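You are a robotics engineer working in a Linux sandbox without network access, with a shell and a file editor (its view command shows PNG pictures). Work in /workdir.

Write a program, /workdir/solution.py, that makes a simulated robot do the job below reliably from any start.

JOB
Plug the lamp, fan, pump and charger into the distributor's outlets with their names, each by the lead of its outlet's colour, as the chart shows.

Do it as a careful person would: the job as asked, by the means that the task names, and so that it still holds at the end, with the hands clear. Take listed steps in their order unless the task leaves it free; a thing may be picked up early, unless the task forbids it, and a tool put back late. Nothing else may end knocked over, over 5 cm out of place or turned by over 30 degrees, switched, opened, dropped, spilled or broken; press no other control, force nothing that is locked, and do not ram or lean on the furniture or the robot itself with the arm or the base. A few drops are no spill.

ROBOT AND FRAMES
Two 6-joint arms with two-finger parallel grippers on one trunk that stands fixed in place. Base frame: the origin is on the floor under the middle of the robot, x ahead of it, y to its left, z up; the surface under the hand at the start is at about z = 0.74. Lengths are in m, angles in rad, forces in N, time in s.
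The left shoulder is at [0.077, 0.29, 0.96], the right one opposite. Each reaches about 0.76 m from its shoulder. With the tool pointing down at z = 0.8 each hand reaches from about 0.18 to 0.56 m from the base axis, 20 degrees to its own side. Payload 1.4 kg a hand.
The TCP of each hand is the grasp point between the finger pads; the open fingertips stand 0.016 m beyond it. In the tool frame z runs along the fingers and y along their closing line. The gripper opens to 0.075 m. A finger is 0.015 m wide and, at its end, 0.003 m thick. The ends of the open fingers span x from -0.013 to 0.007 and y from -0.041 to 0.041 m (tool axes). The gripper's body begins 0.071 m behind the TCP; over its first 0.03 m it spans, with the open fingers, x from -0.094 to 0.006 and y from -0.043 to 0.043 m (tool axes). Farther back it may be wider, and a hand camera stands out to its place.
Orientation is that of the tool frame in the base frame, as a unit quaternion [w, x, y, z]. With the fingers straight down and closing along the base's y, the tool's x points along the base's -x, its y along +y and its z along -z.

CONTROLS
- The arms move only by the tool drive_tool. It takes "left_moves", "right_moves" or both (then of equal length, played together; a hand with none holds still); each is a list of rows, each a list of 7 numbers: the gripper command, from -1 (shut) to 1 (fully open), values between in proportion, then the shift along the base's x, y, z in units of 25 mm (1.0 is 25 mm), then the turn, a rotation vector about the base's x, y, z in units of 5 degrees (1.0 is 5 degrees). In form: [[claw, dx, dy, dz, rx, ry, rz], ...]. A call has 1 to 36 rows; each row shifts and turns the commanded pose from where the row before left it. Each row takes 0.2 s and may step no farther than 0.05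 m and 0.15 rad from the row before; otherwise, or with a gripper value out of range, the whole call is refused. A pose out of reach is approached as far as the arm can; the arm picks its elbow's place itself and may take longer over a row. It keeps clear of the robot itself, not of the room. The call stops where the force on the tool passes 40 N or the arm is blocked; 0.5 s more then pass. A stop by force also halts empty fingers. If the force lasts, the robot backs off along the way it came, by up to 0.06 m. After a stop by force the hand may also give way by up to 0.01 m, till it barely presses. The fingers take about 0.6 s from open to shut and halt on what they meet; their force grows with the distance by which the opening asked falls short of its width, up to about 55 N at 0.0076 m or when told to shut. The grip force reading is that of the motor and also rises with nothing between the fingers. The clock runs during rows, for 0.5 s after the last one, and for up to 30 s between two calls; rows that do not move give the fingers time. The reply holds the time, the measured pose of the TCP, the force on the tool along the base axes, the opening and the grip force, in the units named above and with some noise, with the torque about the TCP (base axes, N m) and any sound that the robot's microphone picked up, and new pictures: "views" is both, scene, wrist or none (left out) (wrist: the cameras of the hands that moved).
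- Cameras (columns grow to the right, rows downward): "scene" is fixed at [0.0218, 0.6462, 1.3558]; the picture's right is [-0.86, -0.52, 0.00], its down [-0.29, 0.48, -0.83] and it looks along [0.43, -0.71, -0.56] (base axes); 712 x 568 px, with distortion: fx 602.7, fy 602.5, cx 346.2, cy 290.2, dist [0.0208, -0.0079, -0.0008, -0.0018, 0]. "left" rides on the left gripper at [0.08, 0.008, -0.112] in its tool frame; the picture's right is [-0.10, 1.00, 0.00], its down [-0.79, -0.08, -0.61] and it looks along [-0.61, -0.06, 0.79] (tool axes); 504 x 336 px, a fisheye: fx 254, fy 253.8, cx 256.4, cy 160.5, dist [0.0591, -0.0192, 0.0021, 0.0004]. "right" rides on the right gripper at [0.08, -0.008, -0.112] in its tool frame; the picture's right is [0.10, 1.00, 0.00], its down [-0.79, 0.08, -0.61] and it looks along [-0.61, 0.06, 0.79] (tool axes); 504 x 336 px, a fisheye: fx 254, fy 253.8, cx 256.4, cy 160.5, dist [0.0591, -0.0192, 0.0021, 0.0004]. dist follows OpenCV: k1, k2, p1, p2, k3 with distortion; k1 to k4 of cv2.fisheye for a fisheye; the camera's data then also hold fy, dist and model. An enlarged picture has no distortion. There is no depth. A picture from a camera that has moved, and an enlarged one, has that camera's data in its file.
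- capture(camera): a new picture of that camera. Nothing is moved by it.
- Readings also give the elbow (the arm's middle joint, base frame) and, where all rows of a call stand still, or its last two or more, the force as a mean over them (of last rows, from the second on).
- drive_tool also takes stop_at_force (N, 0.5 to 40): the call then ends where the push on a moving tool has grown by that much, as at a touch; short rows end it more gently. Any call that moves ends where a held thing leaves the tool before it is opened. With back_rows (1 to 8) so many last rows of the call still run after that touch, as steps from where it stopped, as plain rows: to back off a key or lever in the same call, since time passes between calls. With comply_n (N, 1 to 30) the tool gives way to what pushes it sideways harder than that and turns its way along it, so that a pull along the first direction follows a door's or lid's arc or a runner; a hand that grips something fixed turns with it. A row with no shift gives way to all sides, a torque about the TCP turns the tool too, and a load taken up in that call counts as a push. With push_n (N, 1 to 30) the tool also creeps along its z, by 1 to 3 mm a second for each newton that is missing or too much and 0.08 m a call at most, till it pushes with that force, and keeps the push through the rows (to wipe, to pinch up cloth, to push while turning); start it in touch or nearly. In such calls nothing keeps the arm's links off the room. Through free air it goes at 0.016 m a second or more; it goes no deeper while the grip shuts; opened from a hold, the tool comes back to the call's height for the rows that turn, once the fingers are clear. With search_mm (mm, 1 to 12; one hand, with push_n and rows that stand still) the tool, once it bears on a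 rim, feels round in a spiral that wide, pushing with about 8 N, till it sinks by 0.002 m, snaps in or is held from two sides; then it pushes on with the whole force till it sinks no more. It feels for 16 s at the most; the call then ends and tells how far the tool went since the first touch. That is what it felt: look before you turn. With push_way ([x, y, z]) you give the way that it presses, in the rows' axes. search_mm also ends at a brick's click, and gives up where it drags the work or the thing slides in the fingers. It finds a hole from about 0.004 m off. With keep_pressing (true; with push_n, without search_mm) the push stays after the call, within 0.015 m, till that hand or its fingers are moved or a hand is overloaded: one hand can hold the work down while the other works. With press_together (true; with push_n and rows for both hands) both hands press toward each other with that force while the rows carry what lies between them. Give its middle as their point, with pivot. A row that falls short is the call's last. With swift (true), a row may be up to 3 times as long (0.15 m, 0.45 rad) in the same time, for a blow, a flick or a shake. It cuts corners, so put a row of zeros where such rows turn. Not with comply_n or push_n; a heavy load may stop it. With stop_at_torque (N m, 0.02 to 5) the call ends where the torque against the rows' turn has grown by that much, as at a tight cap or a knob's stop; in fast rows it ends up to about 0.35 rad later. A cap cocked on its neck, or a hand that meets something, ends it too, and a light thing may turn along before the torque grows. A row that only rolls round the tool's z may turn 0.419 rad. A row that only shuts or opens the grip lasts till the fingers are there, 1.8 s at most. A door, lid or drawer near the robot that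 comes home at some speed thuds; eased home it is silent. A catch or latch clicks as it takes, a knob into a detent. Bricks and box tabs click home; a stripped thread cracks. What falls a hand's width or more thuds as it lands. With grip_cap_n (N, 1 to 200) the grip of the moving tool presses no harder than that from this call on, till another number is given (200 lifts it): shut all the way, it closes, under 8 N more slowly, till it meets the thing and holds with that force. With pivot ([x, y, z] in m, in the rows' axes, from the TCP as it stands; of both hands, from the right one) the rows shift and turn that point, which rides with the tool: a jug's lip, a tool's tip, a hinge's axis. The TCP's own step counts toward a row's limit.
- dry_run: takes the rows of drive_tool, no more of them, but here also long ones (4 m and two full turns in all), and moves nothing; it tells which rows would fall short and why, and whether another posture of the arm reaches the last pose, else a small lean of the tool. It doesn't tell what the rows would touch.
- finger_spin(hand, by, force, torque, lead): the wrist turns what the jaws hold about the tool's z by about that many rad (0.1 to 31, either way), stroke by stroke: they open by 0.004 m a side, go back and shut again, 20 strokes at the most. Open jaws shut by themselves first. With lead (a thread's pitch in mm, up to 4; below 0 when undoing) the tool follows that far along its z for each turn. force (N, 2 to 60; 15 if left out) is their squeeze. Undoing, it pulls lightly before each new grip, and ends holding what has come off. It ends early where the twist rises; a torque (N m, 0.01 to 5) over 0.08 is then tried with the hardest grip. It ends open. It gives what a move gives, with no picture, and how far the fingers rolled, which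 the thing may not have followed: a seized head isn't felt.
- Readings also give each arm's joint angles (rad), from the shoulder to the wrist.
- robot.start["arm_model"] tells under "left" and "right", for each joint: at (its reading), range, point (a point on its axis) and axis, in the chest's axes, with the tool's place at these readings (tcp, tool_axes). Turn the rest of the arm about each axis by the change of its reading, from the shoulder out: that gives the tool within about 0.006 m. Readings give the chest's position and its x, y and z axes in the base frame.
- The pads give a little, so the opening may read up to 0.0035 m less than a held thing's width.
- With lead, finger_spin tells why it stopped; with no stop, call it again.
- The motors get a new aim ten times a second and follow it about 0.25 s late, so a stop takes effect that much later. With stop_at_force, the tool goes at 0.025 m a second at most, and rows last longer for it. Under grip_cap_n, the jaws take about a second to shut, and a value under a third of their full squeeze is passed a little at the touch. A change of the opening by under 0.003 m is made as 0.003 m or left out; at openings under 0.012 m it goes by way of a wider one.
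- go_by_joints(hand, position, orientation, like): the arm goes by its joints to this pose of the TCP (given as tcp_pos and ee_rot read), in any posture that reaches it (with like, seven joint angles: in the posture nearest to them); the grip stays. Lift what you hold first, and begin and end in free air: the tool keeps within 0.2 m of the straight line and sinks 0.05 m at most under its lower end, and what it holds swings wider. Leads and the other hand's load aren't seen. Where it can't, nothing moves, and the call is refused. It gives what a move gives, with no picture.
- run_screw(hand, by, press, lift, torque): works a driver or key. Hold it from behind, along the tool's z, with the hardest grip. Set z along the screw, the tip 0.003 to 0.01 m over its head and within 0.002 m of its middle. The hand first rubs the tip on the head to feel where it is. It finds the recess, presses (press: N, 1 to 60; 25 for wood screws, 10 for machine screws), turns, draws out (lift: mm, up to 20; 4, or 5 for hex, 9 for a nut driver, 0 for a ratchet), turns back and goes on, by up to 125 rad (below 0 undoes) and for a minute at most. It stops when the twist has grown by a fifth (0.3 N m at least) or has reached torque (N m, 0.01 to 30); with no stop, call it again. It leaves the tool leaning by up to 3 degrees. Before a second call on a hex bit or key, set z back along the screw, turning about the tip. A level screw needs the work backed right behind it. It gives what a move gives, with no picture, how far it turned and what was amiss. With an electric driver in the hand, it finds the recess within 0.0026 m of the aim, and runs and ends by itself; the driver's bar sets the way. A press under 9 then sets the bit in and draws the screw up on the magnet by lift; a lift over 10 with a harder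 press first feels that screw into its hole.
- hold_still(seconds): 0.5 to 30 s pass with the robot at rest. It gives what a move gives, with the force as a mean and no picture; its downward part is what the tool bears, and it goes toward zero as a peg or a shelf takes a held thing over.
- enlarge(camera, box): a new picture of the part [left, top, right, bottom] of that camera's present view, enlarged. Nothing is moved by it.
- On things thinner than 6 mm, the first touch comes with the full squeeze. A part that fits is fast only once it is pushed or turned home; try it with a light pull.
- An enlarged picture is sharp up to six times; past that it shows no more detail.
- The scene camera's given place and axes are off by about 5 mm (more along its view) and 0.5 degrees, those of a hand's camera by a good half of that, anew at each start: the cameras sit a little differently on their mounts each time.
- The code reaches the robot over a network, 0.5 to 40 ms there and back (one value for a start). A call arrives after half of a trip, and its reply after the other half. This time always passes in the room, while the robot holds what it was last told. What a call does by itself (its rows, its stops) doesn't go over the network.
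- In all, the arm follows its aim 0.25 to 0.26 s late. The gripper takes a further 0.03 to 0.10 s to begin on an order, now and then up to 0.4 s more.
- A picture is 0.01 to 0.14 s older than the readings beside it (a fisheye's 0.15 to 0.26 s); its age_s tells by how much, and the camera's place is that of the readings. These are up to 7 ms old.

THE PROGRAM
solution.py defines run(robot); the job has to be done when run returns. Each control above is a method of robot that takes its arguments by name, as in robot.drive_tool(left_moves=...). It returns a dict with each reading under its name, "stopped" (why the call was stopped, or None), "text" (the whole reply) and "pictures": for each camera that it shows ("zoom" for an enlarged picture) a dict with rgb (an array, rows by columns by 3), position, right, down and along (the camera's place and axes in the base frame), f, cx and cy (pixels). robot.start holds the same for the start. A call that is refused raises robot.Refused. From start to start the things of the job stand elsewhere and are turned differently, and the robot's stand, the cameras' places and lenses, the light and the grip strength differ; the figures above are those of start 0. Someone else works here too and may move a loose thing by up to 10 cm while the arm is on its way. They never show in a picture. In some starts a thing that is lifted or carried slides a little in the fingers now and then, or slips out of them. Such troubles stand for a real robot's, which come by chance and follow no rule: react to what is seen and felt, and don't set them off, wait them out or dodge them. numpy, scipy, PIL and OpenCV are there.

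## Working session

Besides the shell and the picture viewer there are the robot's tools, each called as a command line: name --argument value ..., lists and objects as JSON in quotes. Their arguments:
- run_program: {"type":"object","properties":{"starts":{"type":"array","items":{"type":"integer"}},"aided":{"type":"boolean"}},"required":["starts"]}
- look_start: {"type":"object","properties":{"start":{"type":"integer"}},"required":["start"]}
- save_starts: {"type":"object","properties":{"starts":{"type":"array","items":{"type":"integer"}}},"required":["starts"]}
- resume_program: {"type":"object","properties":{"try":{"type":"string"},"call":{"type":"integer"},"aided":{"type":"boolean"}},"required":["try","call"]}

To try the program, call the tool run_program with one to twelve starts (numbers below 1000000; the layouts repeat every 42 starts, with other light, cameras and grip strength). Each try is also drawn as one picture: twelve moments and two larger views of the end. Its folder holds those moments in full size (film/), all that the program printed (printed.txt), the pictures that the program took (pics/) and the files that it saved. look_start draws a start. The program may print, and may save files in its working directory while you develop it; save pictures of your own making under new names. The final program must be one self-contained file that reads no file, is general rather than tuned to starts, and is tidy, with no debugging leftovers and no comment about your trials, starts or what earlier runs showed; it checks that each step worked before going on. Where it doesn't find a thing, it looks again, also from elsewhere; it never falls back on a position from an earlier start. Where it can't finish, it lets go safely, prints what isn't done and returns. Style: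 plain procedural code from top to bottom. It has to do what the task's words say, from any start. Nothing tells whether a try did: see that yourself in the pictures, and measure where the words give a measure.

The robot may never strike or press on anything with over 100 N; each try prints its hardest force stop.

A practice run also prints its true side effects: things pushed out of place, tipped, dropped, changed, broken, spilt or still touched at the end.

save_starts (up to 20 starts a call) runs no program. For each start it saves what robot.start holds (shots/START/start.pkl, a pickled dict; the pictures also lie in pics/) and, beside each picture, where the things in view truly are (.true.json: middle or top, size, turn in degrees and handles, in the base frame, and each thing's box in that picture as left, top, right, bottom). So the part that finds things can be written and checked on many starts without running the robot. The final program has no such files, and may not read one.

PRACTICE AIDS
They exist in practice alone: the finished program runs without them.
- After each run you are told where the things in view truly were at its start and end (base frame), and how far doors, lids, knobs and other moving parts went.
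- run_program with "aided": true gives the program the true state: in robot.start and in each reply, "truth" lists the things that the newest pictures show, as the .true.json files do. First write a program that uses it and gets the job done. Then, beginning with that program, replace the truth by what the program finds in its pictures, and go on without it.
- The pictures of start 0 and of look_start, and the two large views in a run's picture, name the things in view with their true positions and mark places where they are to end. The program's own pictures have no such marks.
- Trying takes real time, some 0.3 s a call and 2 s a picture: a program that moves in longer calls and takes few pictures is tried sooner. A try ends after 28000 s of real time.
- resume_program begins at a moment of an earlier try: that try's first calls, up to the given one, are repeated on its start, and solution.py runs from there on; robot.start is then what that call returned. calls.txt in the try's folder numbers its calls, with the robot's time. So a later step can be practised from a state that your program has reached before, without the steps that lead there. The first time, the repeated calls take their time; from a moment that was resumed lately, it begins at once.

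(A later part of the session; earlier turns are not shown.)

```bash
cd /workdir && cat src/b_arms.py
```

```text
# ---------------------------------------------------------------- the arms and their errors

def forward(arm, joints):
    """The tool's pose in the base frame and its Jacobian (turn, then shift)."""
    pose, axes, points = np.eye(4), [], []
    for axis, point, angle in zip(arm["axes"], arm["points"], joints - arm["at"]):
        axes.append(pose[:3, :3] @ axis)
        points.append(apply(pose, point))
        rot = turn(axis * angle)
        pose = pose @ frame(rot, point - rot @ point)
    pose = pose @ arm["tool"]
    axes = np.array(axes)
    return pose, np.r_[axes.T, np.cross(axes, pose[:3, 3] - np.array(points)).T]


def arm_from_start(start, hand):
    model = start["arm_model"][hand]
    chest = frame(np.array(start["chest axes"]).T, start["chest position"])
    axes = np.array(model["axis"])[JOINTS] @ chest[:3, :3].T
    tool = chest @ frame(Rotation.from_matrix(np.array(model["tool_axes"]).T).as_matrix(), model["tcp"])
    return {"axes": axes / np.linalg.norm(axes, axis=1, keepdims=True),
            "points": apply(chest, np.array(model["point"])[JOINTS]),
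            "at": np.array(model["at"])[JOINTS], "range": np.array(model["range"])[JOINTS], "tool": tool,
            "side": 1 if hand == "left" else -1, "command": tool, "grip": 1.0, "parked": False,
            "sightings": [], "middle": 0.0}


def solve_joints(arm, goal, joints=None):
    """The joint angles for a pose in the base frame, or None."""
    if joints is None:
        foot, joints = arm["points"][0], arm["at"].copy()
        swing = np.arctan2(*(goal[:3, 3] - foot)[1::-1]) - np.arctan2(*(arm["tool"][:3, 3] - foot)[1::-1])
        roll = heading_of(goal) - heading_of(arm["tool"]) - swing
        joints[0] += swing * np.sign(arm["axes"][0, 2])
        joints[5] = wrapped(joints[5] + roll * np.sign(arm["axes"][5, 2]))
    for _ in range(14):
        pose, jacobian = forward(arm, joints)
        miss = difference(goal, pose)
        if np.abs(miss).max() < 1e-4:
            return joints
        step = np.linalg.solve(jacobian.T @ jacobian + 1e-5 * np.eye(6), jacobian.T @ miss)
        joints = joints + step * min(1, 0.6 / np.abs(step).max())
    return None


def read_pose(job, hand):
    w, x, y, z = job["reply"][hand + "_ee_rot"]
    return frame(Rotation.from_quat([x, y, z, w]).as_matrix(), job["reply"][hand + "_tcp_pos"])


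def read_joints(job, hand):
    return np.array(job["reply"][hand + "_joint angles"])[JOINTS]


def error_basis(job, hand, joints):
    """How errors of the joints, of the tool's seat and of the arm's foot move the tool."""
    pose, jacobian = forward(job[hand], joints)
    both = np.kron(np.eye(2), job["bench"][:3, :3])
    return np.c_[both @ jacobian * [0.016, 0.012, 0.012, 0.035, 0.035, 0.035],
                 both @ np.kron(np.diag([0.008, 0.003]), pose[:3, :3]),
                 np.diag([0.004, 0.004, 0.015, 0.008, 0.008, 0.006])]


def error_covariance(a, b):
    apart = ((a["joints"][:, None] - b["joints"][None]) ** 2).sum(2)
    wide = np.kron(np.exp(-apart / 0.8), np.diag([0.008] * 3 + [0.0015] * 3) ** 2)
    near = np.kron(np.exp(-apart / 0.01), np.diag([0.004] * 3 + [0.0007] * 3) ** 2)
    play = np.kron(np.eye(len(apart)), np.diag([0.003] * 3 + [0.0005] * 3) ** 2) if a is b else 0
    return a["basis"] @ b["basis"].T + wide + near + play


def learn_errors(job, hand):
    """Fits a Gaussian process to how the hand's sighted poses differ from their readings."""
    seen = job[hand]["sightings"]
    past = {"joints": np.array([s["joints"] for s in seen]),
            "basis": np.concatenate([error_basis(job, hand, s["joints"]) for s in seen])}
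    among = error_covariance(past, past)
    for i, sighting in enumerate(seen):
        among[6 * i:6 * i + 6, 6 * i:6 * i + 6] += sighting["cov"]
    past["inverse"] = np.linalg.inv(among)
    past["weights"] = past["inverse"] @ np.concatenate(
        [difference(s["pose"], job["bench"] @ s["reading"]) for s in seen])
    job[hand]["past"] = past


def expected_error(job, hand, joints):
    """The tool's true pose less its reading at this posture, and the covariance of that."""
    here = {"joints": joints[None], "basis": error_basis(job, hand, joints)}
    prior, past = error_covariance(here, here), job[hand].get("past")
    if past is None:
        return np.zeros(6), prior
    across = error_covariance(past, here)
    return across.T @ past["weights"], prior - across.T @ past["inverse"] @ across


def present_error(job, hand):
    return expected_error(job, hand, read_joints(job, hand))[0]


def true_pose(job, hand, error):
    return nudged(job["bench"] @ read_pose(job, hand), error)


def reading_for(job, goal, error):
    return inverse(job["bench"]) @ nudged(goal, -error)


def posture(job, hand, goal, planning=False, ease=0.025):
    """The joint angles at which the tool truly has this pose; None near their limits or with the arm stretched.

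    A plan keeps more in reserve, so that it still holds when things turn out to lie a little differently.
    """
    arm, reading = job[hand], reading_for(job, goal, REST)
    joints = solve_joints(arm, reading) if np.linalg.norm(reading[:2, 3] - arm["points"][0, :2]) < 0.75 else None
    if joints is not None:
        joints = solve_joints(arm, reading_for(job, goal, expected_error(job, hand, joints)[0]), joints)
    if joints is None or np.minimum(joints - arm["range"][:, 0], arm["range"][:, 1] - joints).min() < 0.08 * planning:
        return None
    return joints if np.linalg.svd(forward(arm, joints)[1], compute_uv=False)[-1] > ease + 0.02 * planning else None


def hand_points(opening):
    """Points on the outside of the fingers, the gripper's body and its camera, in the tool's axes."""
    depth = np.arange(-0.016, 0.101, 0.006)
    knots = (-0.016, 0, 0.02, 0.04, 0.055, 0.1)
    front = np.interp(depth, knots, (-0.004, -0.015, -0.03, -0.052, -0.09, -0.094))
    side = opening / 2 + np.interp(depth, knots, (0.004, 0.008, 0.014, 0.025, 0.03, 0.035))
    inner = np.full_like(depth, opening / 2)
    gripper = [np.stack([x, y, -depth], 1) for x in np.linspace(front, 0.008, 4) for y in (-side, -inner, inner, side)]
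    return np.concatenate(gripper + [list(itertools.product((0.065, 0.11), (-0.025, 0, 0.025), (-0.1, -0.14)))])


def collides(job, tool, opening, margin):
    """Whether the hand would touch a box, a board, a seated plug, the robot's stand or things beside the work place."""
    boxes = [(0, -0.092, 0.092, TOP_Z), (0.045, -0.345, 0.345, 0.14), (-1, 0.52, 1, 0.08)]
    boxes += [(0, y - 0.027, y + 0.027, TOP_Z) for y in DEVICE_YS]
    boxes += [(-0.042, s["y"] - HALF_WIDTH, s["y"] + HALF_WIDTH, SOCKET_Z + HALF_WIDTH) for s in job["sockets"] if s["done"]]
    points = apply(tool, hand_points(opening))
    x, y, z = points.T
    in_base = apply(inverse(job["bench"]), points)
    return ((abs(in_base) < np.array([0.162, 0.432, 0.89]) + margin).all(1).any()
            or any(((x > front - margin) & (y > right - margin) & (y < left + margin) & (z < top + margin)).any()
                   for front, right, left, top in boxes))


# ---------------------------------------------------------------- moving

def row_for(arm, step):
    return [arm["grip"], *(step[3:] / 0.025).tolist(), *(np.degrees(step[:3]) / 5).tolist()]


def drive(job, hand, commands, rest=2, **options):
    """Takes the commanded pose through these poses (base frame). Tells whether nothing stopped it."""
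    arm, steps = job[hand], []
    for command in commands:
        change = difference(command, arm["command"])
        count = int(max(np.linalg.norm(change[:3]) / 0.145, np.linalg.norm(change[3:]) / 0.048)) + 1
        steps += [change / count] * count
        arm["command"] = command
    rows = [row_for(arm, step) for step in steps + [REST] * rest]
    while rows:
        part, rows = rows[:36], rows[36:]
        job["reply"] = job["robot"].drive_tool(**{hand + "_moves": part}, **({} if rows else options))
        log(job, "".join("   REACH " + l[:200] for l in job["reply"]["text"].splitlines() if "out of reach" in l))
        if job["reply"]["stopped"]:
            log(job, f"   STOP {hand}: {job['reply']['stopped']}")
            arm["command"] = read_pose(job, hand)
            return False
    return True


def glide(job, hand, command, pace=0.02, **options):
    """Moves the commanded pose along a straight line, by at most pace a row."""
    start = job[hand]["command"]
    change = difference(command, start)
    count = int(np.linalg.norm(change[3:]) / pace) + 1
    return drive(job, hand, [nudged(start, change * (i + 1) / count) for i in range(count)], **options)


def settle(job, hand, reading, tolerance, pace=0.02):
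    """In free air, shifts the command until the tool reads as wanted."""
    for attempt, most in enumerate((np.inf, 0.025, 0.012, 0.008, 0.008)):
        miss = difference(reading, read_pose(job, hand))
        if np.linalg.norm(miss[3:]) < tolerance and np.linalg.norm(miss[:3]) < 15 * tolerance:
            break
        if np.linalg.norm(miss[3:]) > most:
            log(job, f"   SETTLE failed {attempt} {np.round(miss[3:] * 1e3, 1)}")
            return False
        if not glide(job, hand, nudged(job[hand]["command"], miss * (0.7 if attempt else 1)), pace, rest=1):
            return False
        if "out of reach" in job["reply"]["text"]:
            job[hand]["command"] = read_pose(job, hand)
    return True


def swing(job, hand, joints, bow=0.0, lift=0.0, **options):
    """Goes to a posture along a line that bows away from the sockets and upward; higher if something is in the way."""
    arm = job[hand]
    start = read_joints(job, hand)
    first, last = forward(arm, start)[0], forward(arm, joints)[0]
    if np.linalg.norm(difference(arm["command"], first) * [0.2, 0.2, 0.2, 1, 1, 1]) > 0.02:
        log(job, f"   RESYNC {hand} {np.round(difference(arm['command'], first), 3)}")
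        arm["command"] = first
    count = int(max((distance(last, first) + bow + 2 * lift) / 0.035, np.abs(joints - start).max() / 0.13)) + 2
    for height in (lift, lift + 0.03, lift + 0.06):
        path = []
        for share in np.arange(1, count + 1) / count:
            arch = abs(np.sin(np.pi * share))
            place = (first + share * (last - first))[:3, 3] - bow * arch * job["bench"][0, :3] + [0, 0, height * arch ** 0.5]
            path.append(frame(forward(arm, start + share * (joints - start))[0][:3, :3], place))
        if not any(collides(job, job["bench"] @ pose, 0.03, 0.012) for pose in path[1:-2]):
            break
    arm["parked"] = False
    return drive(job, hand, path, **options) and (distance(read_pose(job, hand), last) < 0.025 or catch_up(job, hand, last))


def catch_up(job, hand, reading):
    """After a way that the arm could not quite follow, goes straight for its end."""
    log(job, f"   CATCH UP {hand} {np.round(difference(reading, read_pose(job, hand)), 3)} {[l[:150] for l in job['reply']['text'].splitlines() if 'reach' in l]}")
    miss = difference(reading, read_pose(job, hand))
    return glide(job, hand, nudged(job[hand]["command"], miss)) and distance(read_pose(job, hand), reading) < 0.025


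def park(job, hand):
    """Draws the hand back to its own side, high above the table."""
    arm = job[hand]
    if not arm["parked"]:
        pose = tool_pose([0.195, 0.405 * arm["side"], TABLE_Z + 0.24], 0.6 * arm["side"], 0.1)
        arm["parked"] = swing(job, hand, solve_joints(arm, pose), rest=0)


def other(hand):
    return HANDS[1 - HANDS.index(hand)]


def travel(job, hand, goal, **options):
    """Takes the tool to a pose above the bench, with the other hand out of the way."""
    joints = posture(job, hand, goal)
    if joints is None:
        return False
    park(job, other(hand))
    return swing(job, hand, joints, **options)


def rehearse(job, hand, goals):
    """Asks the robot whether the arm could go through these poses; nothing moves."""
    arm, postures = job[hand], [posture(job, hand, goal) for goal in goals]
    if any(joints is None for joints in postures):
        return False
    poses = [forward(arm, joints)[0] for joints in (*np.linspace(read_joints(job, hand), postures[0], 6), *postures[1:])]
    rows = [row_for(arm, difference(after, pose)) for pose, after in zip(poses, poses[1:])]
    return "fall short" not in job["robot"].dry_run(**{hand + "_moves": rows})["text"]


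def seated_pose(socket):
    return frame(turn([socket["roll"], 0, 0]), [-BODY_FRONT, socket["y"], SOCKET_Z])


def anchor_of(job, colour):
    """The seated plug of a lead that is begun, or None."""
    return next((seated_pose(s) for s in job["sockets"] if s["colour"] == colour and s["done"]), None)


def wraps(start, goal, anchor):
    """Whether a plug that goes from start to goal sweeps its pin across the way to its seated mate."""
    bearings = [np.arctan2(*(apply(anchor, [-0.045, 0, 0]) - pose[:3, 3])[1::-1]) for pose in (start, goal)]
    first = wrapped(bearings[0] - heading_of(start))
    return first * (first + wrapped(bearings[1] - bearings[0]) - wrapped(heading_of(goal) - heading_of(start))) < 0


def hoisted(job, hand, tool):
    """A pose high above the tool's place, tilted outward no more than the wrist needs up there; or None."""
    outward = tool[:3, 3] - apply(job["bench"], job[hand]["points"][0])
    axis = np.cross(outward, [0, 0, 1]) / np.linalg.norm(outward[:2])
    tops = (frame(turn(tilt * axis) @ tool[:3, :3], [np.clip(tool[0, 3], -0.12, -0.07), share * tool[1, 3], z])
            for z in (0.32, 0.27, 0.22) for share in (1, 0.85) for tilt in (0, 0.2, 0.4, 0.6, 0.8))
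    return next((top for top in tops if posture(job, hand, top, True) is not None), None)


def hoist(job, hand):
    """Lifts a loose lead straight up by one end, which draws it out from under any lead that lies across it."""
    top = hoisted(job, hand, true_pose(job, hand, present_error(job, hand)))
    log(job, f"   HOIST {top is not None and np.round(top[:3, 3], 3)}")
    return top is None or travel(job, hand, top, rest=3)


def carry(job, move, place, tool, **options):
    """Takes the held plug to a place: clear of the row of sockets, or high up where its cord could catch or wind round it."""
    plug, anchor = move["plug"], anchor_of(job, move["plug"]["colour"])
    start = plug["pose"]
    if anchor is None:
        return hoist(job, move["hand"]) and travel(job, move["hand"], tool, bow=0.03, lift=0.07, **options)
    if plug["cord"] or wraps(start, place, anchor):
        log(job, "   HIGH carry")
        return travel(job, move["hand"], tool, lift=0.12, **options)
    bow = np.clip((start[0, 3] + place[0, 3]) / 2 + 0.15, 0, 0.1) * ramp(abs(start[1, 3] - place[1, 3]), 0.05, 0.25)
    return travel(job, move["hand"], tool, bow=bow, **options)


def set_opening(job, hand, width):
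    job[hand]["grip"] = float(np.clip(width / 0.0375 - 1, -1, 1))


def holds(job, hand, cord=False):
    """Whether the shut fingers have a plug's body between them or, if that counts too, a cord."""
    return (0.0004 if cord else 0.0108) < job["reply"][hand + "_grip_width"] < 0.0148
```

```bash
cd /workdir && cat src/c_locate.py src/d_station.py
```

```text
# ---------------------------------------------------------------- locating a hand's camera on the bench

def bench_edges(colours):
    """Points on the outlines of labels and rings: place, way inward, way along and kind."""
    rows = []

    def label(y, size, kind):
        middle, width, depth = np.array([size[0], y, TOP_Z]), size[1], size[2]
        for side in (-1, 1):
            for t in np.linspace(-0.4, 0.4, 7):
                rows.append([*(middle + [side * depth / 2, t * width, 0]), -side, 0, 0, 0, 1, 0, kind])
            for t in (-0.25, 0, 0.25):
                rows.append([*(middle + [t * depth, side * width / 2, 0]), 0, -side, 0, 1, 0, 0, kind])

    def ring(y, radius, kind, count):
        for angle in np.arange(count) * 2 * np.pi / count:
            c, s = np.cos(angle), np.sin(angle)
            rows.append([0, y + radius * c, SOCKET_Z + radius * s, 0, -c, -s, 0, -s, c, kind])

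    for kind, y in zip(colours, OUTLET_YS):
        label(y, OUTLET_LABEL, kind)
        ring(y, 0.0111, kind, 20)
        ring(y, 0.00355, METAL, 12)
    for y in DEVICE_YS:
        label(y, DEVICE_LABEL, WHITE)
        ring(y, 0.00355, METAL, 16)
    rows = np.array(rows)
    return {"at": rows[:, :3], "inward": rows[:, 3:6], "along": rows[:, 6:9], "kind": rows[:, 9].astype(int)}


def peak_offsets(strength, offsets, reach):
    """For each row the best peak near the middle: its sub-pixel offset, its index and whether it is a true peak."""
    index = np.argmax((strength * np.exp(-0.5 * (offsets / reach) ** 2))[:, 1:-1], 1) + 1
    rows = np.arange(len(index))
    a, b, c = strength[rows, index - 1], strength[rows, index], strength[rows, index + 1]
    fine = np.clip(0.5 * (a - c) / np.minimum(a - 2 * b + c, -1e-6), -1, 1)
    return offsets[index] + fine * (offsets[1] - offsets[0]), index, (b >= a) & (b >= c)


def find_edges(pic, camera, edges, reach):
    """Looks across each model edge for the true one; gives points, normals and which were found."""
    channels = np.array([[.5, .5, 0], [0, 0, 1], [1, 0, 0], [0, 1, 0], [.33, .34, .33], [.33, .34, .33]])
    kind = edges["kind"]
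    uv = project(pic, camera, edges["at"])
    along = project(pic, camera, edges["at"] + 1e-3 * edges["along"]) - uv
    along /= np.linalg.norm(along, axis=1, keepdims=True) + 1e-12
    normal = np.stack([along[:, 1], -along[:, 0]], 1)
    per_mm = (normal * (project(pic, camera, edges["at"] + 1e-3 * edges["inward"]) - uv)).sum(1)
    normal *= np.sign(per_mm)[:, None]
    offsets = np.arange(-reach - 2, reach + 2.01, 0.5)
    across = uv[:, None] + offsets[None, :, None] * normal[:, None]
    image = pic["rgb"].astype(np.float32)
    value = sum((sample(image, across + k * along[:, None]) * channels[kind][:, None]).sum(2) for k in (-1, 0, 1)) / 3
    step = value[:, 6:-2] - value[:, 2:-6]
    ridge = value[:, 4:-4] - np.maximum(value[:, 8:], value[:, :-8])
    strength = np.where((kind == METAL)[:, None], ridge, step)
    offset, index, found = peak_offsets(strength, offsets[4:-4], reach)
    rows = np.arange(len(kind))
    point = uv + offset[:, None] * normal
    hue = sample(pic["maps"][..., :4], (point + 1.5 * normal)[:, None])[:, 0]
    inside = sample(image, (point + 1.5 * normal)[:, None])[:, 0]
    fits = np.where(kind < WHITE, hue[rows, np.minimum(kind, 3)] > 0.2, inside.min(1) > 0.75 * inside.max(1))
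    fits &= (strength[rows, index] > 18) & (value[rows, index] < 0.62 * value[rows, index + 8]) & (abs(per_mm) > 0.25)
    found &= np.where(kind == METAL, (strength[rows, index] > 6) & (abs(per_mm) > 1.3), fits)
    found &= ((uv > 4) & (uv < np.array(image.shape[1::-1]) - 5)).all(1)
    return point, normal, found


def robust_fit(misses, guess, mean, cov, scale):
    """Gauss-Newton with outliers played down; gives the fit, the data's information and the misses."""
    prior = np.linalg.inv(cov)
    for _ in range(4):
        miss = misses(guess)
        jacobian = np.stack([(misses(guess + 1e-5 * e) - miss) / 1e-5 for e in np.eye(len(guess))], 1)
        weight = 1 / (1 + (miss / scale) ** 2) ** 2
        information = jacobian.T @ (jacobian * weight[:, None])
        guess = guess - np.linalg.solve(information + prior, jacobian.T @ (weight * miss) + prior @ (guess - mean))
    return guess, information, miss


def rough_error(pic, camera, about, edges, mean, cov):
    """A random search for the pose error that lays the model's colours on the picture's."""
    used = (edges["kind"] < METAL) & (np.arange(len(edges["kind"])) % 3 == 0)
    kind, at, inward = edges["kind"][used], edges["at"][used], edges["inward"][used]
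    spread, random = np.linalg.cholesky(cov), np.random.default_rng(0)
    trials = random.normal(size=(12000, 6))
    for round_, blur in enumerate((2, 1.5, 1, 1, 0.7, 0.5)):
        maps = cv2.GaussianBlur(pic["maps"], (0, 0), blur)
        maps[[0, -1]], maps[:, [0, -1]] = 0, 0
        errors = mean + trials @ spread.T
        rots = Rotation.from_rotvec(errors[:, :3]).as_matrix()
        contrast = 0
        for points, sign in ((at + 0.002 * inward, 1), (at - 0.005 * inward, -1)):
            moved = (points[None] - about - errors[:, None, 3:]) @ rots + about
            uv = np.clip(np.rint(project(pic, camera, moved)), 0, np.array(maps.shape[1::-1]) - 1).astype(int)
            contrast = contrast + sign * maps[uv[..., 1], uv[..., 0], kind[None]]
        score = np.maximum(contrast, 0).sum(1) - 0.5 * (trials ** 2).sum(1)
        best = trials[np.argsort(-score)[:30]]
        trials = np.r_[best, best[random.integers(30, size=2500)] + random.normal(size=(2500, 6)) * 0.25 * 0.7 ** round_]
    return mean + spread @ best[0]


def fit_error(job, pics, about, error, mean, cov):
    """Lays the model's edges on the pictures, from one guess. Gives the error, its information and how many matched."""
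    edges, cameras = job["edges"], [job["bench"] @ camera_pose(pic) for pic in pics]
    for reach in (5, 4, 3, 2):
        found = [find_edges(pic, nudged(camera, error, about), edges, reach * np.sqrt(pic["f"] / 254))
                 for pic, camera in zip(pics, cameras)]

        def misses(change):
            return np.concatenate([
                ((project(pic, nudged(camera, change, about), edges["at"][ok]) - point[ok]) * normal[ok]).sum(1)
                for pic, camera, (point, normal, ok) in zip(pics, cameras, found)])

        error, information, miss = robust_fit(misses, error, mean, cov, max(0.7, reach - 2))
    return error, information, int((abs(miss) < 1).sum())


def locate(job, hand, pics, mean, cov, guess=None):
    """Fixes the hand's true pose from pictures at its present posture, starting from the expected error or a guess.

    Each picture gets its camera's pose on the bench. Gives the error and a sighting (None if too little matched).
    """
    about = true_pose(job, hand, REST)[:3, 3]
    wide = cov + np.diag([0.012] * 3 + [0.005] * 3) ** 2
    if guess is None:
        guess = rough_error(pics[0], job["bench"] @ camera_pose(pics[0]), about, job["edges"], mean, wide)
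    fits = [fit_error(job, pics, about, start, mean, cov) for start in (mean, guess)]
    error, information, matched = max(fits, key=lambda fit: fit[2] - (fit[0] - mean) @ np.linalg.solve(wide, fit[0] - mean))
    sighting = None
    if matched >= 30:
        loose = information + np.linalg.inv(25 * cov)
        alone = mean + np.linalg.solve(loose, (information + np.linalg.inv(cov)) @ (error - mean))
        sighting = {"joints": read_joints(job, hand), "reading": read_pose(job, hand), "matched": matched,
                    "pose": true_pose(job, hand, alone), "cov": np.linalg.inv(loose)}
    else:
        error = mean
    for pic in pics:
        pic["camera"] = nudged(job["bench"] @ camera_pose(pic), error, about)
    log(job, f"   locate {hand} n={[f[2] for f in fits]} err={np.round(np.degrees(error[:3]), 1)} {np.round(error[3:] * 1e3, 1)} new={np.round(np.degrees((error - mean)[:3]), 1)} {np.round((error - mean)[3:] * 1e3, 1)} m2={(error - mean) @ np.linalg.solve(cov, error - mean):.0f}")
    return error, sighting


def picture(job, hand):
    """The hand camera's newest picture, with its colour maps."""
    if hand not in (job["reply"].get("pictures") or {}):
        job["reply"] = {**job["reply"], **job["robot"].capture(camera=hand)}
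    pic = job["reply"]["pictures"][hand]
    return dict(pic, maps=colour_maps(pic["rgb"]))


def enlarge(job, hand, pic, points):
    """An enlarged picture that takes in these points, as the located picture shows them."""
    uv = project(pic, pic["camera"], points)
    size = np.array(pic["rgb"].shape[1::-1])
    half = np.clip(np.ptp(uv, axis=0).max() / 2 + 5, 20, size.min() / 2 - 1)
    middle = np.clip((uv.min(0) + uv.max(0)) / 2, half, size - 1 - half)
    box = [int(round(v)) for v in (*(middle - half), *(middle + half))]
    zoom = job["robot"].enlarge(camera=hand, box=box)["pictures"]["zoom"]
    return dict(zoom, maps=colour_maps(zoom["rgb"], close=True),
                camera=pic["camera"] @ inverse(camera_pose(pic)) @ camera_pose(zoom))


def look(job, hand, points=None):
    """Takes a located picture, enlarged round the points if there are any. Gives it and the hand's error."""
    arm, joints = job[hand], read_joints(job, hand)
    mean, cov = expected_error(job, hand, joints)
    pics = [picture(job, hand)]
    error, sighting = locate(job, hand, pics, mean, cov)
    if points is not None:
        pics.append(enlarge(job, hand, pics[0], points))
        error, sighting = locate(job, hand, pics, mean, cov, error)
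    if sighting:
        arm["sightings"] = [s for s in arm["sightings"] if np.abs(s["joints"] - joints).max() > 0.05][-30:] + [sighting]
        learn_errors(job, hand)
    log(job, pics)
    return pics[-1], error


# ---------------------------------------------------------------- finding the station and reading its labels

def spot_distributor(pic):
    """Looks for the row of coloured labels and rings. Gives the bench frame as seen and the outlets' colours."""
    cell = 0.004
    xs, ys = np.meshgrid(np.arange(0.0, 0.95, cell), np.arange(-0.75, 0.75, cell), indexing="ij")
    top, face = (cv2.GaussianBlur(sample(pic["maps"], project(
        pic, camera_pose(pic), np.stack([xs, ys, np.full_like(xs, TABLE_Z + z)], -1))), (0, 0), 1.2)
        for z in (TOP_Z, SOCKET_Z))
    best = (0, None, None)
    for yaw in np.radians(np.arange(-72, 73, 4)):
        def seen_at(image, x, y):
            return np.roll(image, tuple(-np.rint((turn([0, 0, yaw]) @ [x, y, 0])[:2] / cell).astype(int)), (0, 1))

        slots = np.stack([np.sqrt(seen_at(top[..., :4], OUTLET_LABEL[0], y) * seen_at(face[..., :4], 0, y))
                          for y in OUTLET_YS], 2)
        score = np.minimum(slots.max(2).sum(2), slots.max(3).sum(2))
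        score *= 1 + 0.3 * sum(seen_at(top[..., WHITE], DEVICE_LABEL[0], y) for y in DEVICE_YS)
        i, j = np.unravel_index(score.argmax(), score.shape)
        colours = linear_sum_assignment(-slots[i, j])[1]
        if score[i, j] > best[0] and np.sort(slots[i, j][np.arange(4), colours])[1] > 0.1:
            best = (score[i, j], inverse(level_pose([xs[i, j], ys[i, j], TABLE_Z], yaw)), colours.tolist())
    return best[1:]


def sight_station(job, hand):
    """Looks for the distributor from several places until the hand's camera is located on it."""
    arm = job[hand]
    set_opening(job, hand, 0.005)
    for x, y, heading, lean in ((0.36, 0.17, -15, 25), (0.3, 0.22, -20, 10), (0.34, 0.1, 0, 20), (0.3, 0.25, -50, 20),
                                (0.28, 0.25, 25, 10), (0.3, 0.3, 50, 10), (0.42, 0.15, -15, 35)):
        pose = tool_pose([x, y * arm["side"], TABLE_Z + 0.21], np.radians(heading) * arm["side"], np.radians(lean))
        swing(job, hand, solve_joints(arm, pose), views="wrist")
        pic = picture(job, hand)
        bench, colours = spot_distributor(pic)
        if bench is None:
            continue
        job.update(bench=bench, colours=colours, edges=bench_edges(colours))
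        about_distributor = np.eye(6)
        about_distributor[3:, :3] = np.cross(np.eye(3), true_pose(job, hand, REST)[:3, 3]).T
        cov = about_distributor @ np.diag([0.05, 0.05, 0.04, 0.008, 0.008, 0.012]) ** 2 @ about_distributor.T
        sighting = locate(job, hand, [pic], REST, cov)[1]
        log(job, [pic])
        if sighting and sighting["matched"] >= 75:
            arm["sightings"] = [sighting]
            return True
    return False


def find_station(job):
    """Sets the bench frame so that both hands' readings agree with where they saw themselves."""
    park(job, "right")
    for hand in HANDS:
        found = sight_station(job, hand)
        if not found:
            return False
        if hand == "left":
            park(job, hand)
    read, seen = (np.array([job[hand]["sightings"][0][key][:3, 3] for hand in HANDS]) for key in ("reading", "pose"))
    rot = turn([0, 0, np.arctan2(*(seen[0] - seen[1])[1::-1]) - np.arctan2(*(read[0] - read[1])[1::-1])])
    job["bench"] = frame(rot, np.r_[(seen.mean(0) - rot @ read.mean(0))[:2], -TABLE_Z])
    for hand in HANDS:
        learn_errors(job, hand)
    log(job, f"bench {np.round(inverse(job['bench'])[:3, 3], 3)} yaw {-np.degrees(heading_of(job['bench'])):.1f} colours {job['colours']}")
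    return True


def label_points(y, size, columns, rows):
    """A grid over a label, in reading order."""
    across, down = np.meshgrid(np.linspace(0.475, -0.475, columns), np.linspace(0.44, -0.44, rows))
    return np.stack([size[0] + down * size[2], y + across * size[1], np.full_like(down, TOP_Z)], -1)


def lettering(pic, y, size):
    """A label's ink, whatever its colour, on a grid of one size."""
    patch = sample(pic["rgb"].astype(np.float32), project(pic, pic["camera"], label_points(y, size, 128, 44)))
    ink = np.linalg.norm(patch - np.median(patch.reshape(-1, 3), 0), axis=2)
    return cv2.GaussianBlur(np.clip(ink / (np.percentile(ink, 85) + 1e-6), 0, 1).astype(np.float32), (0, 0), 1.2)


def likeness_of(a, b):
    """How well two letterings agree, allowing for a small shift and stretch."""
    return max(cv2.matchTemplate(a, cv2.resize(b, None, fx=scale, fy=scale)[6:-6, 8:-8], cv2.TM_CCOEFF_NORMED).max()
               for scale in (0.96, 1.0, 1.04))


def read_labels(job):
    """Pairs each outlet with the device whose label has the same lettering, and lists the eight sockets."""
    likeness = np.zeros((4, 4))
    for round_ in range(4):
        names = {}
        for ys, size in ((DEVICE_YS[2:], DEVICE_LABEL), (OUTLET_YS, OUTLET_LABEL), (DEVICE_YS[:2], DEVICE_LABEL)):
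            views = [(hand, tool_pose([x, np.mean(ys) + y, 0.15], heading, 0.3))
                     for x, y, heading in ((-0.05, 0, 0), (-0.09, 0.06, -0.4), (-0.09, -0.06, 0.4), (-0.2, 0.15, -0.6))
                     for hand in (HANDS if np.mean(ys) > 0 else HANDS[::-1])]
            views = [view for view in views if posture(job, *view, True) is not None]
            if not views:
                return False
            hand, pose = views[round_ % len(views)]
            travel(job, hand, shifted(pose, z=0.01 * round_), views="wrist")
            zoom = look(job, hand, np.concatenate([label_points(y, size, 2, 2).reshape(-1, 3) for y in ys]))[0]
            names.update({y: lettering(zoom, y, size) for y in ys})
        likeness += [[likeness_of(names[outlet], names[device]) for device in DEVICE_YS] for outlet in OUTLET_YS]
        ranked = sorted((likeness[np.arange(4), list(order)].sum(), order) for order in itertools.permutations(range(4)))
        log(job, f"labels {ranked[-1][1]} margin {ranked[-1][0] - ranked[-2][0]:.2f} {np.round(likeness, 2).tolist()}")
        if ranked[-1][0] - ranked[-2][0] > 0.4:
            job["sockets"] = [{"colour": colour, "y": y, "kind": kind, "roll": 0, "done": False, "failures": []}
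                              for colour, outlet, device in zip(job["colours"], OUTLET_YS, ranked[-1][1])
                              for y, kind in ((outlet, "outlet"), (DEVICE_YS[device], "device"))]
            return True
    return False
```

```bash
cd /workdir && cat src/e_plugs.py src/e_zcross.py
```

```text
# ---------------------------------------------------------------- seeing plugs

def plug_shapes():
    """Surface points of a plug's rounded body and of its cord sleeve."""
    ways = np.array([way for way in itertools.product(range(-2, 3), repeat=3) if max(map(abs, way)) == 2], float)
    ways /= np.linalg.norm(ways, axis=1, keepdims=True)
    inner = np.array([BODY_FRONT, HALF_WIDTH, HALF_WIDTH]) - 0.003
    body = [corner * inner + 0.003 * way for corner in np.array(list(itertools.product((-1, 1), repeat=3)))
            for way in ways if (corner * way >= 0).all()]
    sleeve = [[x, radius * np.cos(angle), radius * np.sin(angle)]
              for x, radius in ((-BODY_FRONT, 0.005), (-0.026, 0.0029)) for angle in np.arange(16) * np.pi / 8]
    return np.array(body), np.array(sleeve)


PLUG_SHAPES = plug_shapes()


def plug_outline(pic, plug):
    """Points of the plug (its own axes) that form its outline in the picture, their normals, and pixels per mm."""
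    hulls = []
    for shape in PLUG_SHAPES:
        uv = project(pic, pic["camera"], apply(plug, shape)).astype(np.float32)
        order = cv2.convexHull(uv, returnPoints=False)[:, 0]
        hulls.append((shape[order], uv[order]))
    per_mm = pic["f"] / np.linalg.norm(plug[:3, 3] - pic["camera"][:3, 3]) / 1000
    points, normals = [], []
    for (shape, uv), (_, other_hull) in zip(hulls, hulls[::-1]):
        side = np.roll(uv, -1, 0) - uv
        length = np.linalg.norm(side, axis=1)
        ends = np.cumsum(length)
        for place in np.linspace(0, ends[-1], int(min(ends[-1] / max(per_mm, 1.0), 200)), endpoint=False):
            i = int(np.searchsorted(ends, place, side="right"))
            share = 1 - (ends[i] - place) / length[i]
            point = shape[i] + share * (shape[(i + 1) % len(shape)] - shape[i])
            covered = cv2.pointPolygonTest(other_hull, tuple(map(float, uv[i] + share * side[i])), True) > -per_mm
            if not covered and point[0] > -0.025:
                normal = np.array([-side[i, 1], side[i, 0]]) / length[i]
                points.append(point)
                normals.append(normal * np.sign(normal @ (uv.mean(0) - uv[i])))
    return np.array(points).reshape(-1, 3), np.array(normals).reshape(-1, 2), per_mm


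def find_outline(pic, plug, colour, reach_mm, held):
    """Looks across the plug's expected outline for where its colour ends."""
    points, normal, per_mm = plug_outline(pic, plug)
    if held:
        clear_of_fingers = (abs(points[:, 1]) < 0.0055) | (points[:, 0] < -0.011)
        points, normal = points[clear_of_fingers], normal[clear_of_fingers]
    if len(points) < 8:
        return points[:0], normal[:0], normal[:0], per_mm, 1
    uv = project(pic, pic["camera"], apply(plug, points))
    reach = max(2.0, reach_mm * per_mm)
    offsets = np.arange(-reach - 2, reach + 2.01, 0.5)
    across = uv[:, None] + offsets[None, :, None] * normal[:, None]
    along = np.stack([-normal[:, 1], normal[:, 0]], 1)
    tint = np.array([[.5, .5, -1], [-.5, -.5, 1], [1, -.7, -.3], [-.5, 1, -.5]], np.float32)[colour]
    image = pic["rgb"].astype(np.float32) @ tint
    value = sum(sample(image, across + k * along[:, None]) for k in (-1, 0, 1)) / 3
    hue = sample(np.ascontiguousarray(pic["maps"][..., colour]), across)
    strength = (value[:, 6:-2] - value[:, 2:-6]) * (0.2 + ramp(hue[:, 8:] - hue[:, :-8], 0.0, 0.3))
    offset, index, found = peak_offsets(strength, offsets[4:-4], reach)
    found &= (strength[np.arange(len(uv)), index] > 7) & ((uv > 3) & (uv < np.array(image.shape[::-1]) - 4)).all(1)
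    return points[found], (uv + offset[:, None] * normal)[found], normal[found], per_mm, len(uv)


def fit_plug(pic, colour, plug, spread, held=False):
    """Lays the plug's outline on the picture, from a pose that is known to within spread (the plug's own axes).

    Gives the pose and the share of the outline that fits.
    """
    axes = np.kron(np.eye(2), plug[:3, :3])
    cov, change = axes @ np.diag(spread) ** 2 @ axes.T, REST
    for reach in (4, 2, 1, 0.7):
        points, uv, normal, per_mm, count = find_outline(pic, nudged(plug, change), colour, reach, held)

        def misses(guess):
            off = project(pic, pic["camera"], apply(nudged(plug, guess), points)) - uv
            return (off * normal).sum(1) / np.hypot(0.5, 0.12 * per_mm)

        change, _, miss = robust_fit(misses, change, REST, cov, 1.2 + 2.5 * (reach - 0.7))
    return nudged(plug, change), (abs(miss) < 2).sum() / count


def without(pic, plugs):
    """The picture's four colour maps, with these plugs blanked out."""
    maps = pic["maps"][..., :4].copy()
    for plug in plugs:
        uv = project(pic, pic["camera"], apply(plug, np.concatenate(PLUG_SHAPES) * [1.05, 1.25, 1.25]))
        cv2.fillConvexPoly(maps, cv2.convexHull(np.rint(np.clip(uv, -5e3, 5e3)).astype(np.int32)), (0, 0, 0, 0))
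    return maps


def colour_share(pic, colour, plug, middle=0.0, length=0.024, width=0.006):
    """How much of a stretch along the plug's axis shows its colour; of the body, if none is given."""
    points = np.array([[[middle + x * length, y * width, 0] for x in np.linspace(-0.5, 0.5, 13) for y in (-0.5, 0, 0.5)]])
    return float(sample(pic["maps"], project(pic, pic["camera"], apply(plug, points)))[..., colour].mean())


def clearance(plug):
    """How high the plug's lowest point is above the table."""
    return apply(plug, np.r_[PLUG_SHAPES[0], [[PIN_TIP, 0, -0.002]]])[:, 2].min()


def fit_loose(pic, colour, place, heading, attitudes):
    """Fits a plug that lies on the table, either way round and at each roll and pitch. Gives the best pose and its fit."""
    ray, fits = place - pic["camera"][:3, 3], []
    for count, (roll, pitch) in enumerate(attitudes):
        for flip in (0, np.pi):
            guess = frame(turn([0, 0, heading + flip]) @ turn([0, pitch, 0]) @ turn([roll, 0, 0]), place)
            pose, share = fit_plug(pic, colour, shifted(guess, *(-ray * clearance(guess) / ray[2])),
                                   [0.15, 0.08, 0.2, 0.005, 0.005, 0.002])
            cord, ahead = (colour_share(pic, colour, pose, x, 0.006, 0.002) for x in (-0.028, 0.029))
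            afloat = ramp(abs(clearance(pose)), 0.004, 0.01)
            fits.append((pose, share + 0.2 * (cord - ahead - 1 - afloat) - 0.04 * abs(roll) - 0.1 * pitch))
        if max(fit for _, fit in fits) > 0.75 - 0.05 * count:
            break
    return max(fits, key=lambda fit: fit[1])


def fit_held(pic, colour, expected):
    """Fits a plug that is in the fingers. One view hardly tells how far off it is, so that stays as expected."""
    spread = [0.015, 0.07, 0.012, 0.002, 0.002, 0.002]
    pose, share = fit_plug(pic, colour, expected, spread, held=True)
    if share < 0.68:
        ray, side = sight_line(pic, expected), expected[:3, 1]
        seeds = [nudged(expected, np.r_[pitch * side, aside * side + up * np.cross(ray, side)])
                 for pitch, aside, up in itertools.product((-0.3, -0.15, 0, 0.15, 0.3), (-0.003, 0, 0.003), (-0.005, 0, 0.005))]
        best = max((fit_plug(pic, colour, seed, spread, held=True) for seed in seeds), key=lambda fit: fit[1])[0]
        refit = fit_plug(pic, colour, shifted(best, *(ray * (ray @ (expected - best)[:3, 3]))), spread, held=True)
        if refit[1] > share + 0.1:
            return refit
    return pose, share


def plug_parts(x, y):
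    """A plug's body and sleeve seen from above, with no colour beside or before it; each part with its weight."""
    return ((1, (abs(x) < 0.015) & (y < 0.006)), (0.25, (abs(x + 0.024) < 0.006) & (y < 0.003)),
            (-0.25, (abs(x - 0.026) < 0.005) & (y < 0.005)), (-0.4, (abs(x) < 0.012) & (abs(y - 0.014) < 0.003)))


def cord_parts(x, y):
    return (1, (abs(x) < 0.012) & (y < 0.0015)), (-1, (abs(x) < 0.012) & (abs(y - 0.008) < 0.003))


def scan(job, pic, colour, parts, near):
    """Matches a shape against the table's plan, all over or near a pose. Gives the places, their scores and headings."""
    cell, headings = 0.002, np.arange(24) * np.pi / 12
    region = (-0.27, 0.16, -0.41, 0.56) if near is None else np.repeat(near[:2, 3], 2) + [-0.06, 0.06, -0.06, 0.06]
    xs, ys = np.meshgrid(np.arange(*region[:2], cell), np.arange(*region[2:], cell), indexing="ij")
    places = np.stack([xs, ys, np.full_like(xs, HALF_WIDTH if parts is plug_parts else 0.003)], -1)
    maps = without(pic, [seated_pose(socket) for socket in job["sockets"] if socket["done"]])
    plan = sample(np.ascontiguousarray(maps[..., colour]), project(pic, pic["camera"], places))
    plan[(xs > 0.03) & (abs(ys) < 0.33) | (xs > 0) & (abs(ys) < 0.09)] = 0
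    a, b = np.meshgrid(*[np.arange(-16, 17) * cell] * 2, indexing="ij")
    scores = []
    for cos, sin in zip(np.cos(headings), np.sin(headings)):
        template = sum(weight * part / part.sum() for weight, part in parts(a * cos + b * sin, abs(b * cos - a * sin)))
        scores.append(cv2.filter2D(plan, -1, template.astype(np.float32), borderType=cv2.BORDER_CONSTANT))
    best = np.max(scores, 0)
    if near is not None:
        best[np.hypot(xs - near[0, 3], ys - near[1, 3]) > 0.025] = 0
    return places, best, headings[np.argmax(scores, 0)]


def find_cord(job, pic, colour, near=None):
    """Straight stretches of a lead's cord in a located picture, each given both ways round as if it were a plug."""
    places, best, headings = scan(job, pic, colour, cord_parts, near)
    best[places[..., 0] < -0.2] = 0
    found = []
    while best.max() > 0.5:
        at = np.unravel_index(best.argmax(), best.shape)
        found += [{"colour": colour, "pose": level_pose([*places[at][:2], GRIP_DEPTH], headings[at] + flip),
                   "fit": float(best[at]), "cord": True} for flip in (0, np.pi)]
        best[np.linalg.norm(places - places[at], axis=2) < 0.012] = 0
    return found


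def find_plugs(job, pic, colour, near=None):
    """What may be loose plugs of one colour in a located picture: on the whole table, or near one pose."""
    attitudes = [(roll, pitch) for pitch in ((0,) if near is None else (0, 0.5, 1)) for roll in (0, 0.55, -0.55)]
    places, best, headings = scan(job, pic, colour, plug_parts, near)
    found = []
    for _ in range(8):
        at = np.unravel_index(best.argmax(), best.shape)
        if best[at] < 0.35:
            break
        pose, fit = fit_loose(pic, colour, places[at], headings[at], attitudes)
        shown = colour_share(pic, colour, pose)
        log(job, f"      {COLOURS[colour]} score {best[at]:.2f} at {brief(pose)} fit {fit:.2f} fill {shown:.2f}", 2)
        best[np.linalg.norm(places - places[at], axis=2) < 0.012] = 0
        if fit > 0.2 and shown > 0.4:
            found.append({"colour": colour, "pose": pose, "fit": fit, "shown": shown, "cord": False})
        if fit > 0.5:
            local = apply(inverse(pose), places)
            best[(abs(local[..., 0]) < 0.03) & (abs(local[..., 1]) < 0.011)] = 0
    return found


def survey_poses(hand, round_):
    """Places to look down on the table from, the best first; later rounds look from elsewhere."""
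    side = 1 if hand == "left" else -1
    x, y, heading = ((-0.18, 0.17, 0), (-0.1, 0.08, 30), (-0.12, 0.27, -35), (-0.2, 0.08, -20))[round_ % 4]
    return [tool_pose([x + dx, (y + dy) * side, 0.2], np.radians(heading) * side, lean)
            for dx, dy, lean in ((0, 0, -0.05), (0, 0, 0.1), (0.05, 0, 0.1), (0, -0.08, 0.1), (-0.05, -0.08, 0.3),
                                 (0.05, 0.08, 0.1), (-0.1, -0.15, 0.3))]


def open_sockets(job, colour):
    return [socket for socket in job["sockets"] if socket["colour"] == colour and not socket["done"]]


def misses_at(job, colour, pose):
    """The earlier moves that came to nothing with a plug of this colour near this place."""
    return [move for move in job["misses"] if move["plug"]["colour"] == colour and distance(move["plug"]["pose"], pose) < 0.025]


def loose_plugs(job, pics):
    """The likeliest plugs, as many of each colour as are not plugged in. A close view counts while the plug lies there."""
    seen = []
    for pic, colour in itertools.product(pics, range(4)):
        if open_sockets(job, colour):
            seen += [dict(plug, rank=plug["fit"] + plug["shown"] - distance(plug["pose"], pic["camera"]))
                     for plug in find_plugs(job, pic, colour)]
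    for close_up in job["close_ups"]:
        again = [plug for plug in seen if plug["colour"] == close_up["colour"] and distance(plug["pose"], close_up["pose"]) < 0.012]
        best = max(again, key=lambda plug: plug["rank"], default=None)
        if best and (best["fit"] < 0.55 or abs(np.sin(heading_of(best["pose"]) - heading_of(close_up["pose"]))) < 0.15):
            best.update(close_up, rank=best["rank"] + 0.3)
    loose = []
    for plug in sorted(seen, key=lambda p: 0.15 * len(misses_at(job, p["colour"], p["pose"])) - p["rank"]):
        same = [p for p in loose if p["colour"] == plug["colour"]]
        overlaps = any((abs(apply(inverse(p["pose"]), plug["pose"][:3, 3])[:2]) < (0.028, 0.011)).all() for p in same)
        if len(same) < len(open_sockets(job, plug["colour"])) and not overlaps:
            loose.append(plug)
    return loose


def lost_colours(job, loose):
    """The leads that are begun, but whose other plug is not plainly seen or has been missed again and again."""
    return [colour for colour in range(4) if len(open_sockets(job, colour)) == 1 and not any(
        plug["colour"] == colour and plug["fit"] > 0.45 and len(misses_at(job, colour, plug["pose"])) < 4 for plug in loose)]


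def survey(job):
    """Looks over the table with both hands, and from other places too if a plug is lost. Gives the plugs and the pictures."""
    pics = []
    for extra in range(3):
        for hand in sorted(HANDS, key=lambda h: job[h]["parked"]):
            set_opening(job, hand, 0.005)
            poses = [pose for pose in survey_poses(hand, job["setbacks"] + extra) if posture(job, hand, pose, True) is not None]
            if poses and travel(job, hand, poses[0], views="wrist"):
                pics.append(look(job, hand)[0])
        loose = loose_plugs(job, pics)
        log(job, "survey " + " ".join(f"{COLOURS[p['colour']][0]}({p['pose'][0, 3]:.3f},{p['pose'][1, 3]:.3f},{np.degrees(heading_of(p['pose'])):.0f},{p['fit']:.2f},{p['shown']:.2f})" for p in loose))
        if not lost_colours(job, loose):
            break
    return loose, pics


def plan_of(pic, region, cell):
    """Places on the table within (least x, most x, least y, most y), and the colours of leads that they show."""
    xs, ys = np.meshgrid(np.arange(*region[:2], cell), np.arange(*region[2:], cell), indexing="ij")
    places = np.stack([xs, ys, np.full_like(xs, 0.004)], -1)
    return places, sample(np.ascontiguousarray(pic["maps"][..., :4]), project(pic, pic["camera"], places))


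def contacts(job, hand, pic):
    """The places on this hand's side of the table where two loose leads touch."""
    places, plan = plan_of(pic, (TABLE_EDGE, 0, *sorted(job[hand]["side"] * np.array([0, 0.42]))), 0.002)
    loose = [colour for colour in range(4) if len(open_sockets(job, colour)) == 2]
    return places[(cv2.dilate(plan, np.ones((5, 5)))[..., loose] > 0.4).sum(2) > 1]


def lies_across(top, under):
    """Whether, in two plans of millimetre cells, a cord runs straight up to the top colour and goes on behind it."""
    at = np.argwhere((top > 0.8) & (cv2.dilate(under, np.ones((15, 15))) > 0.8))[:, None, ::-1]
    if not len(at):
        return False
    either = cv2.morphologyEx(np.maximum(top, under), cv2.MORPH_CLOSE, np.ones((3, 3)))
    score = []
    for angle in np.arange(72) * np.pi / 36:
        ray = at + np.outer(np.arange(1, 27), [np.cos(angle), np.sin(angle)])
        unbroken = np.minimum.accumulate(sample(either, ray), 1)[:, :17] > 0.3
        score.append((np.lib.stride_tricks.sliding_window_view(sample(under, ray), 10, 1).min(2) * unbroken).max(1))
    score = np.minimum(score[:36], score[36:]).max(0)
    log(job, (at[:, 0], score))
    return score.max() > 0.6
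```

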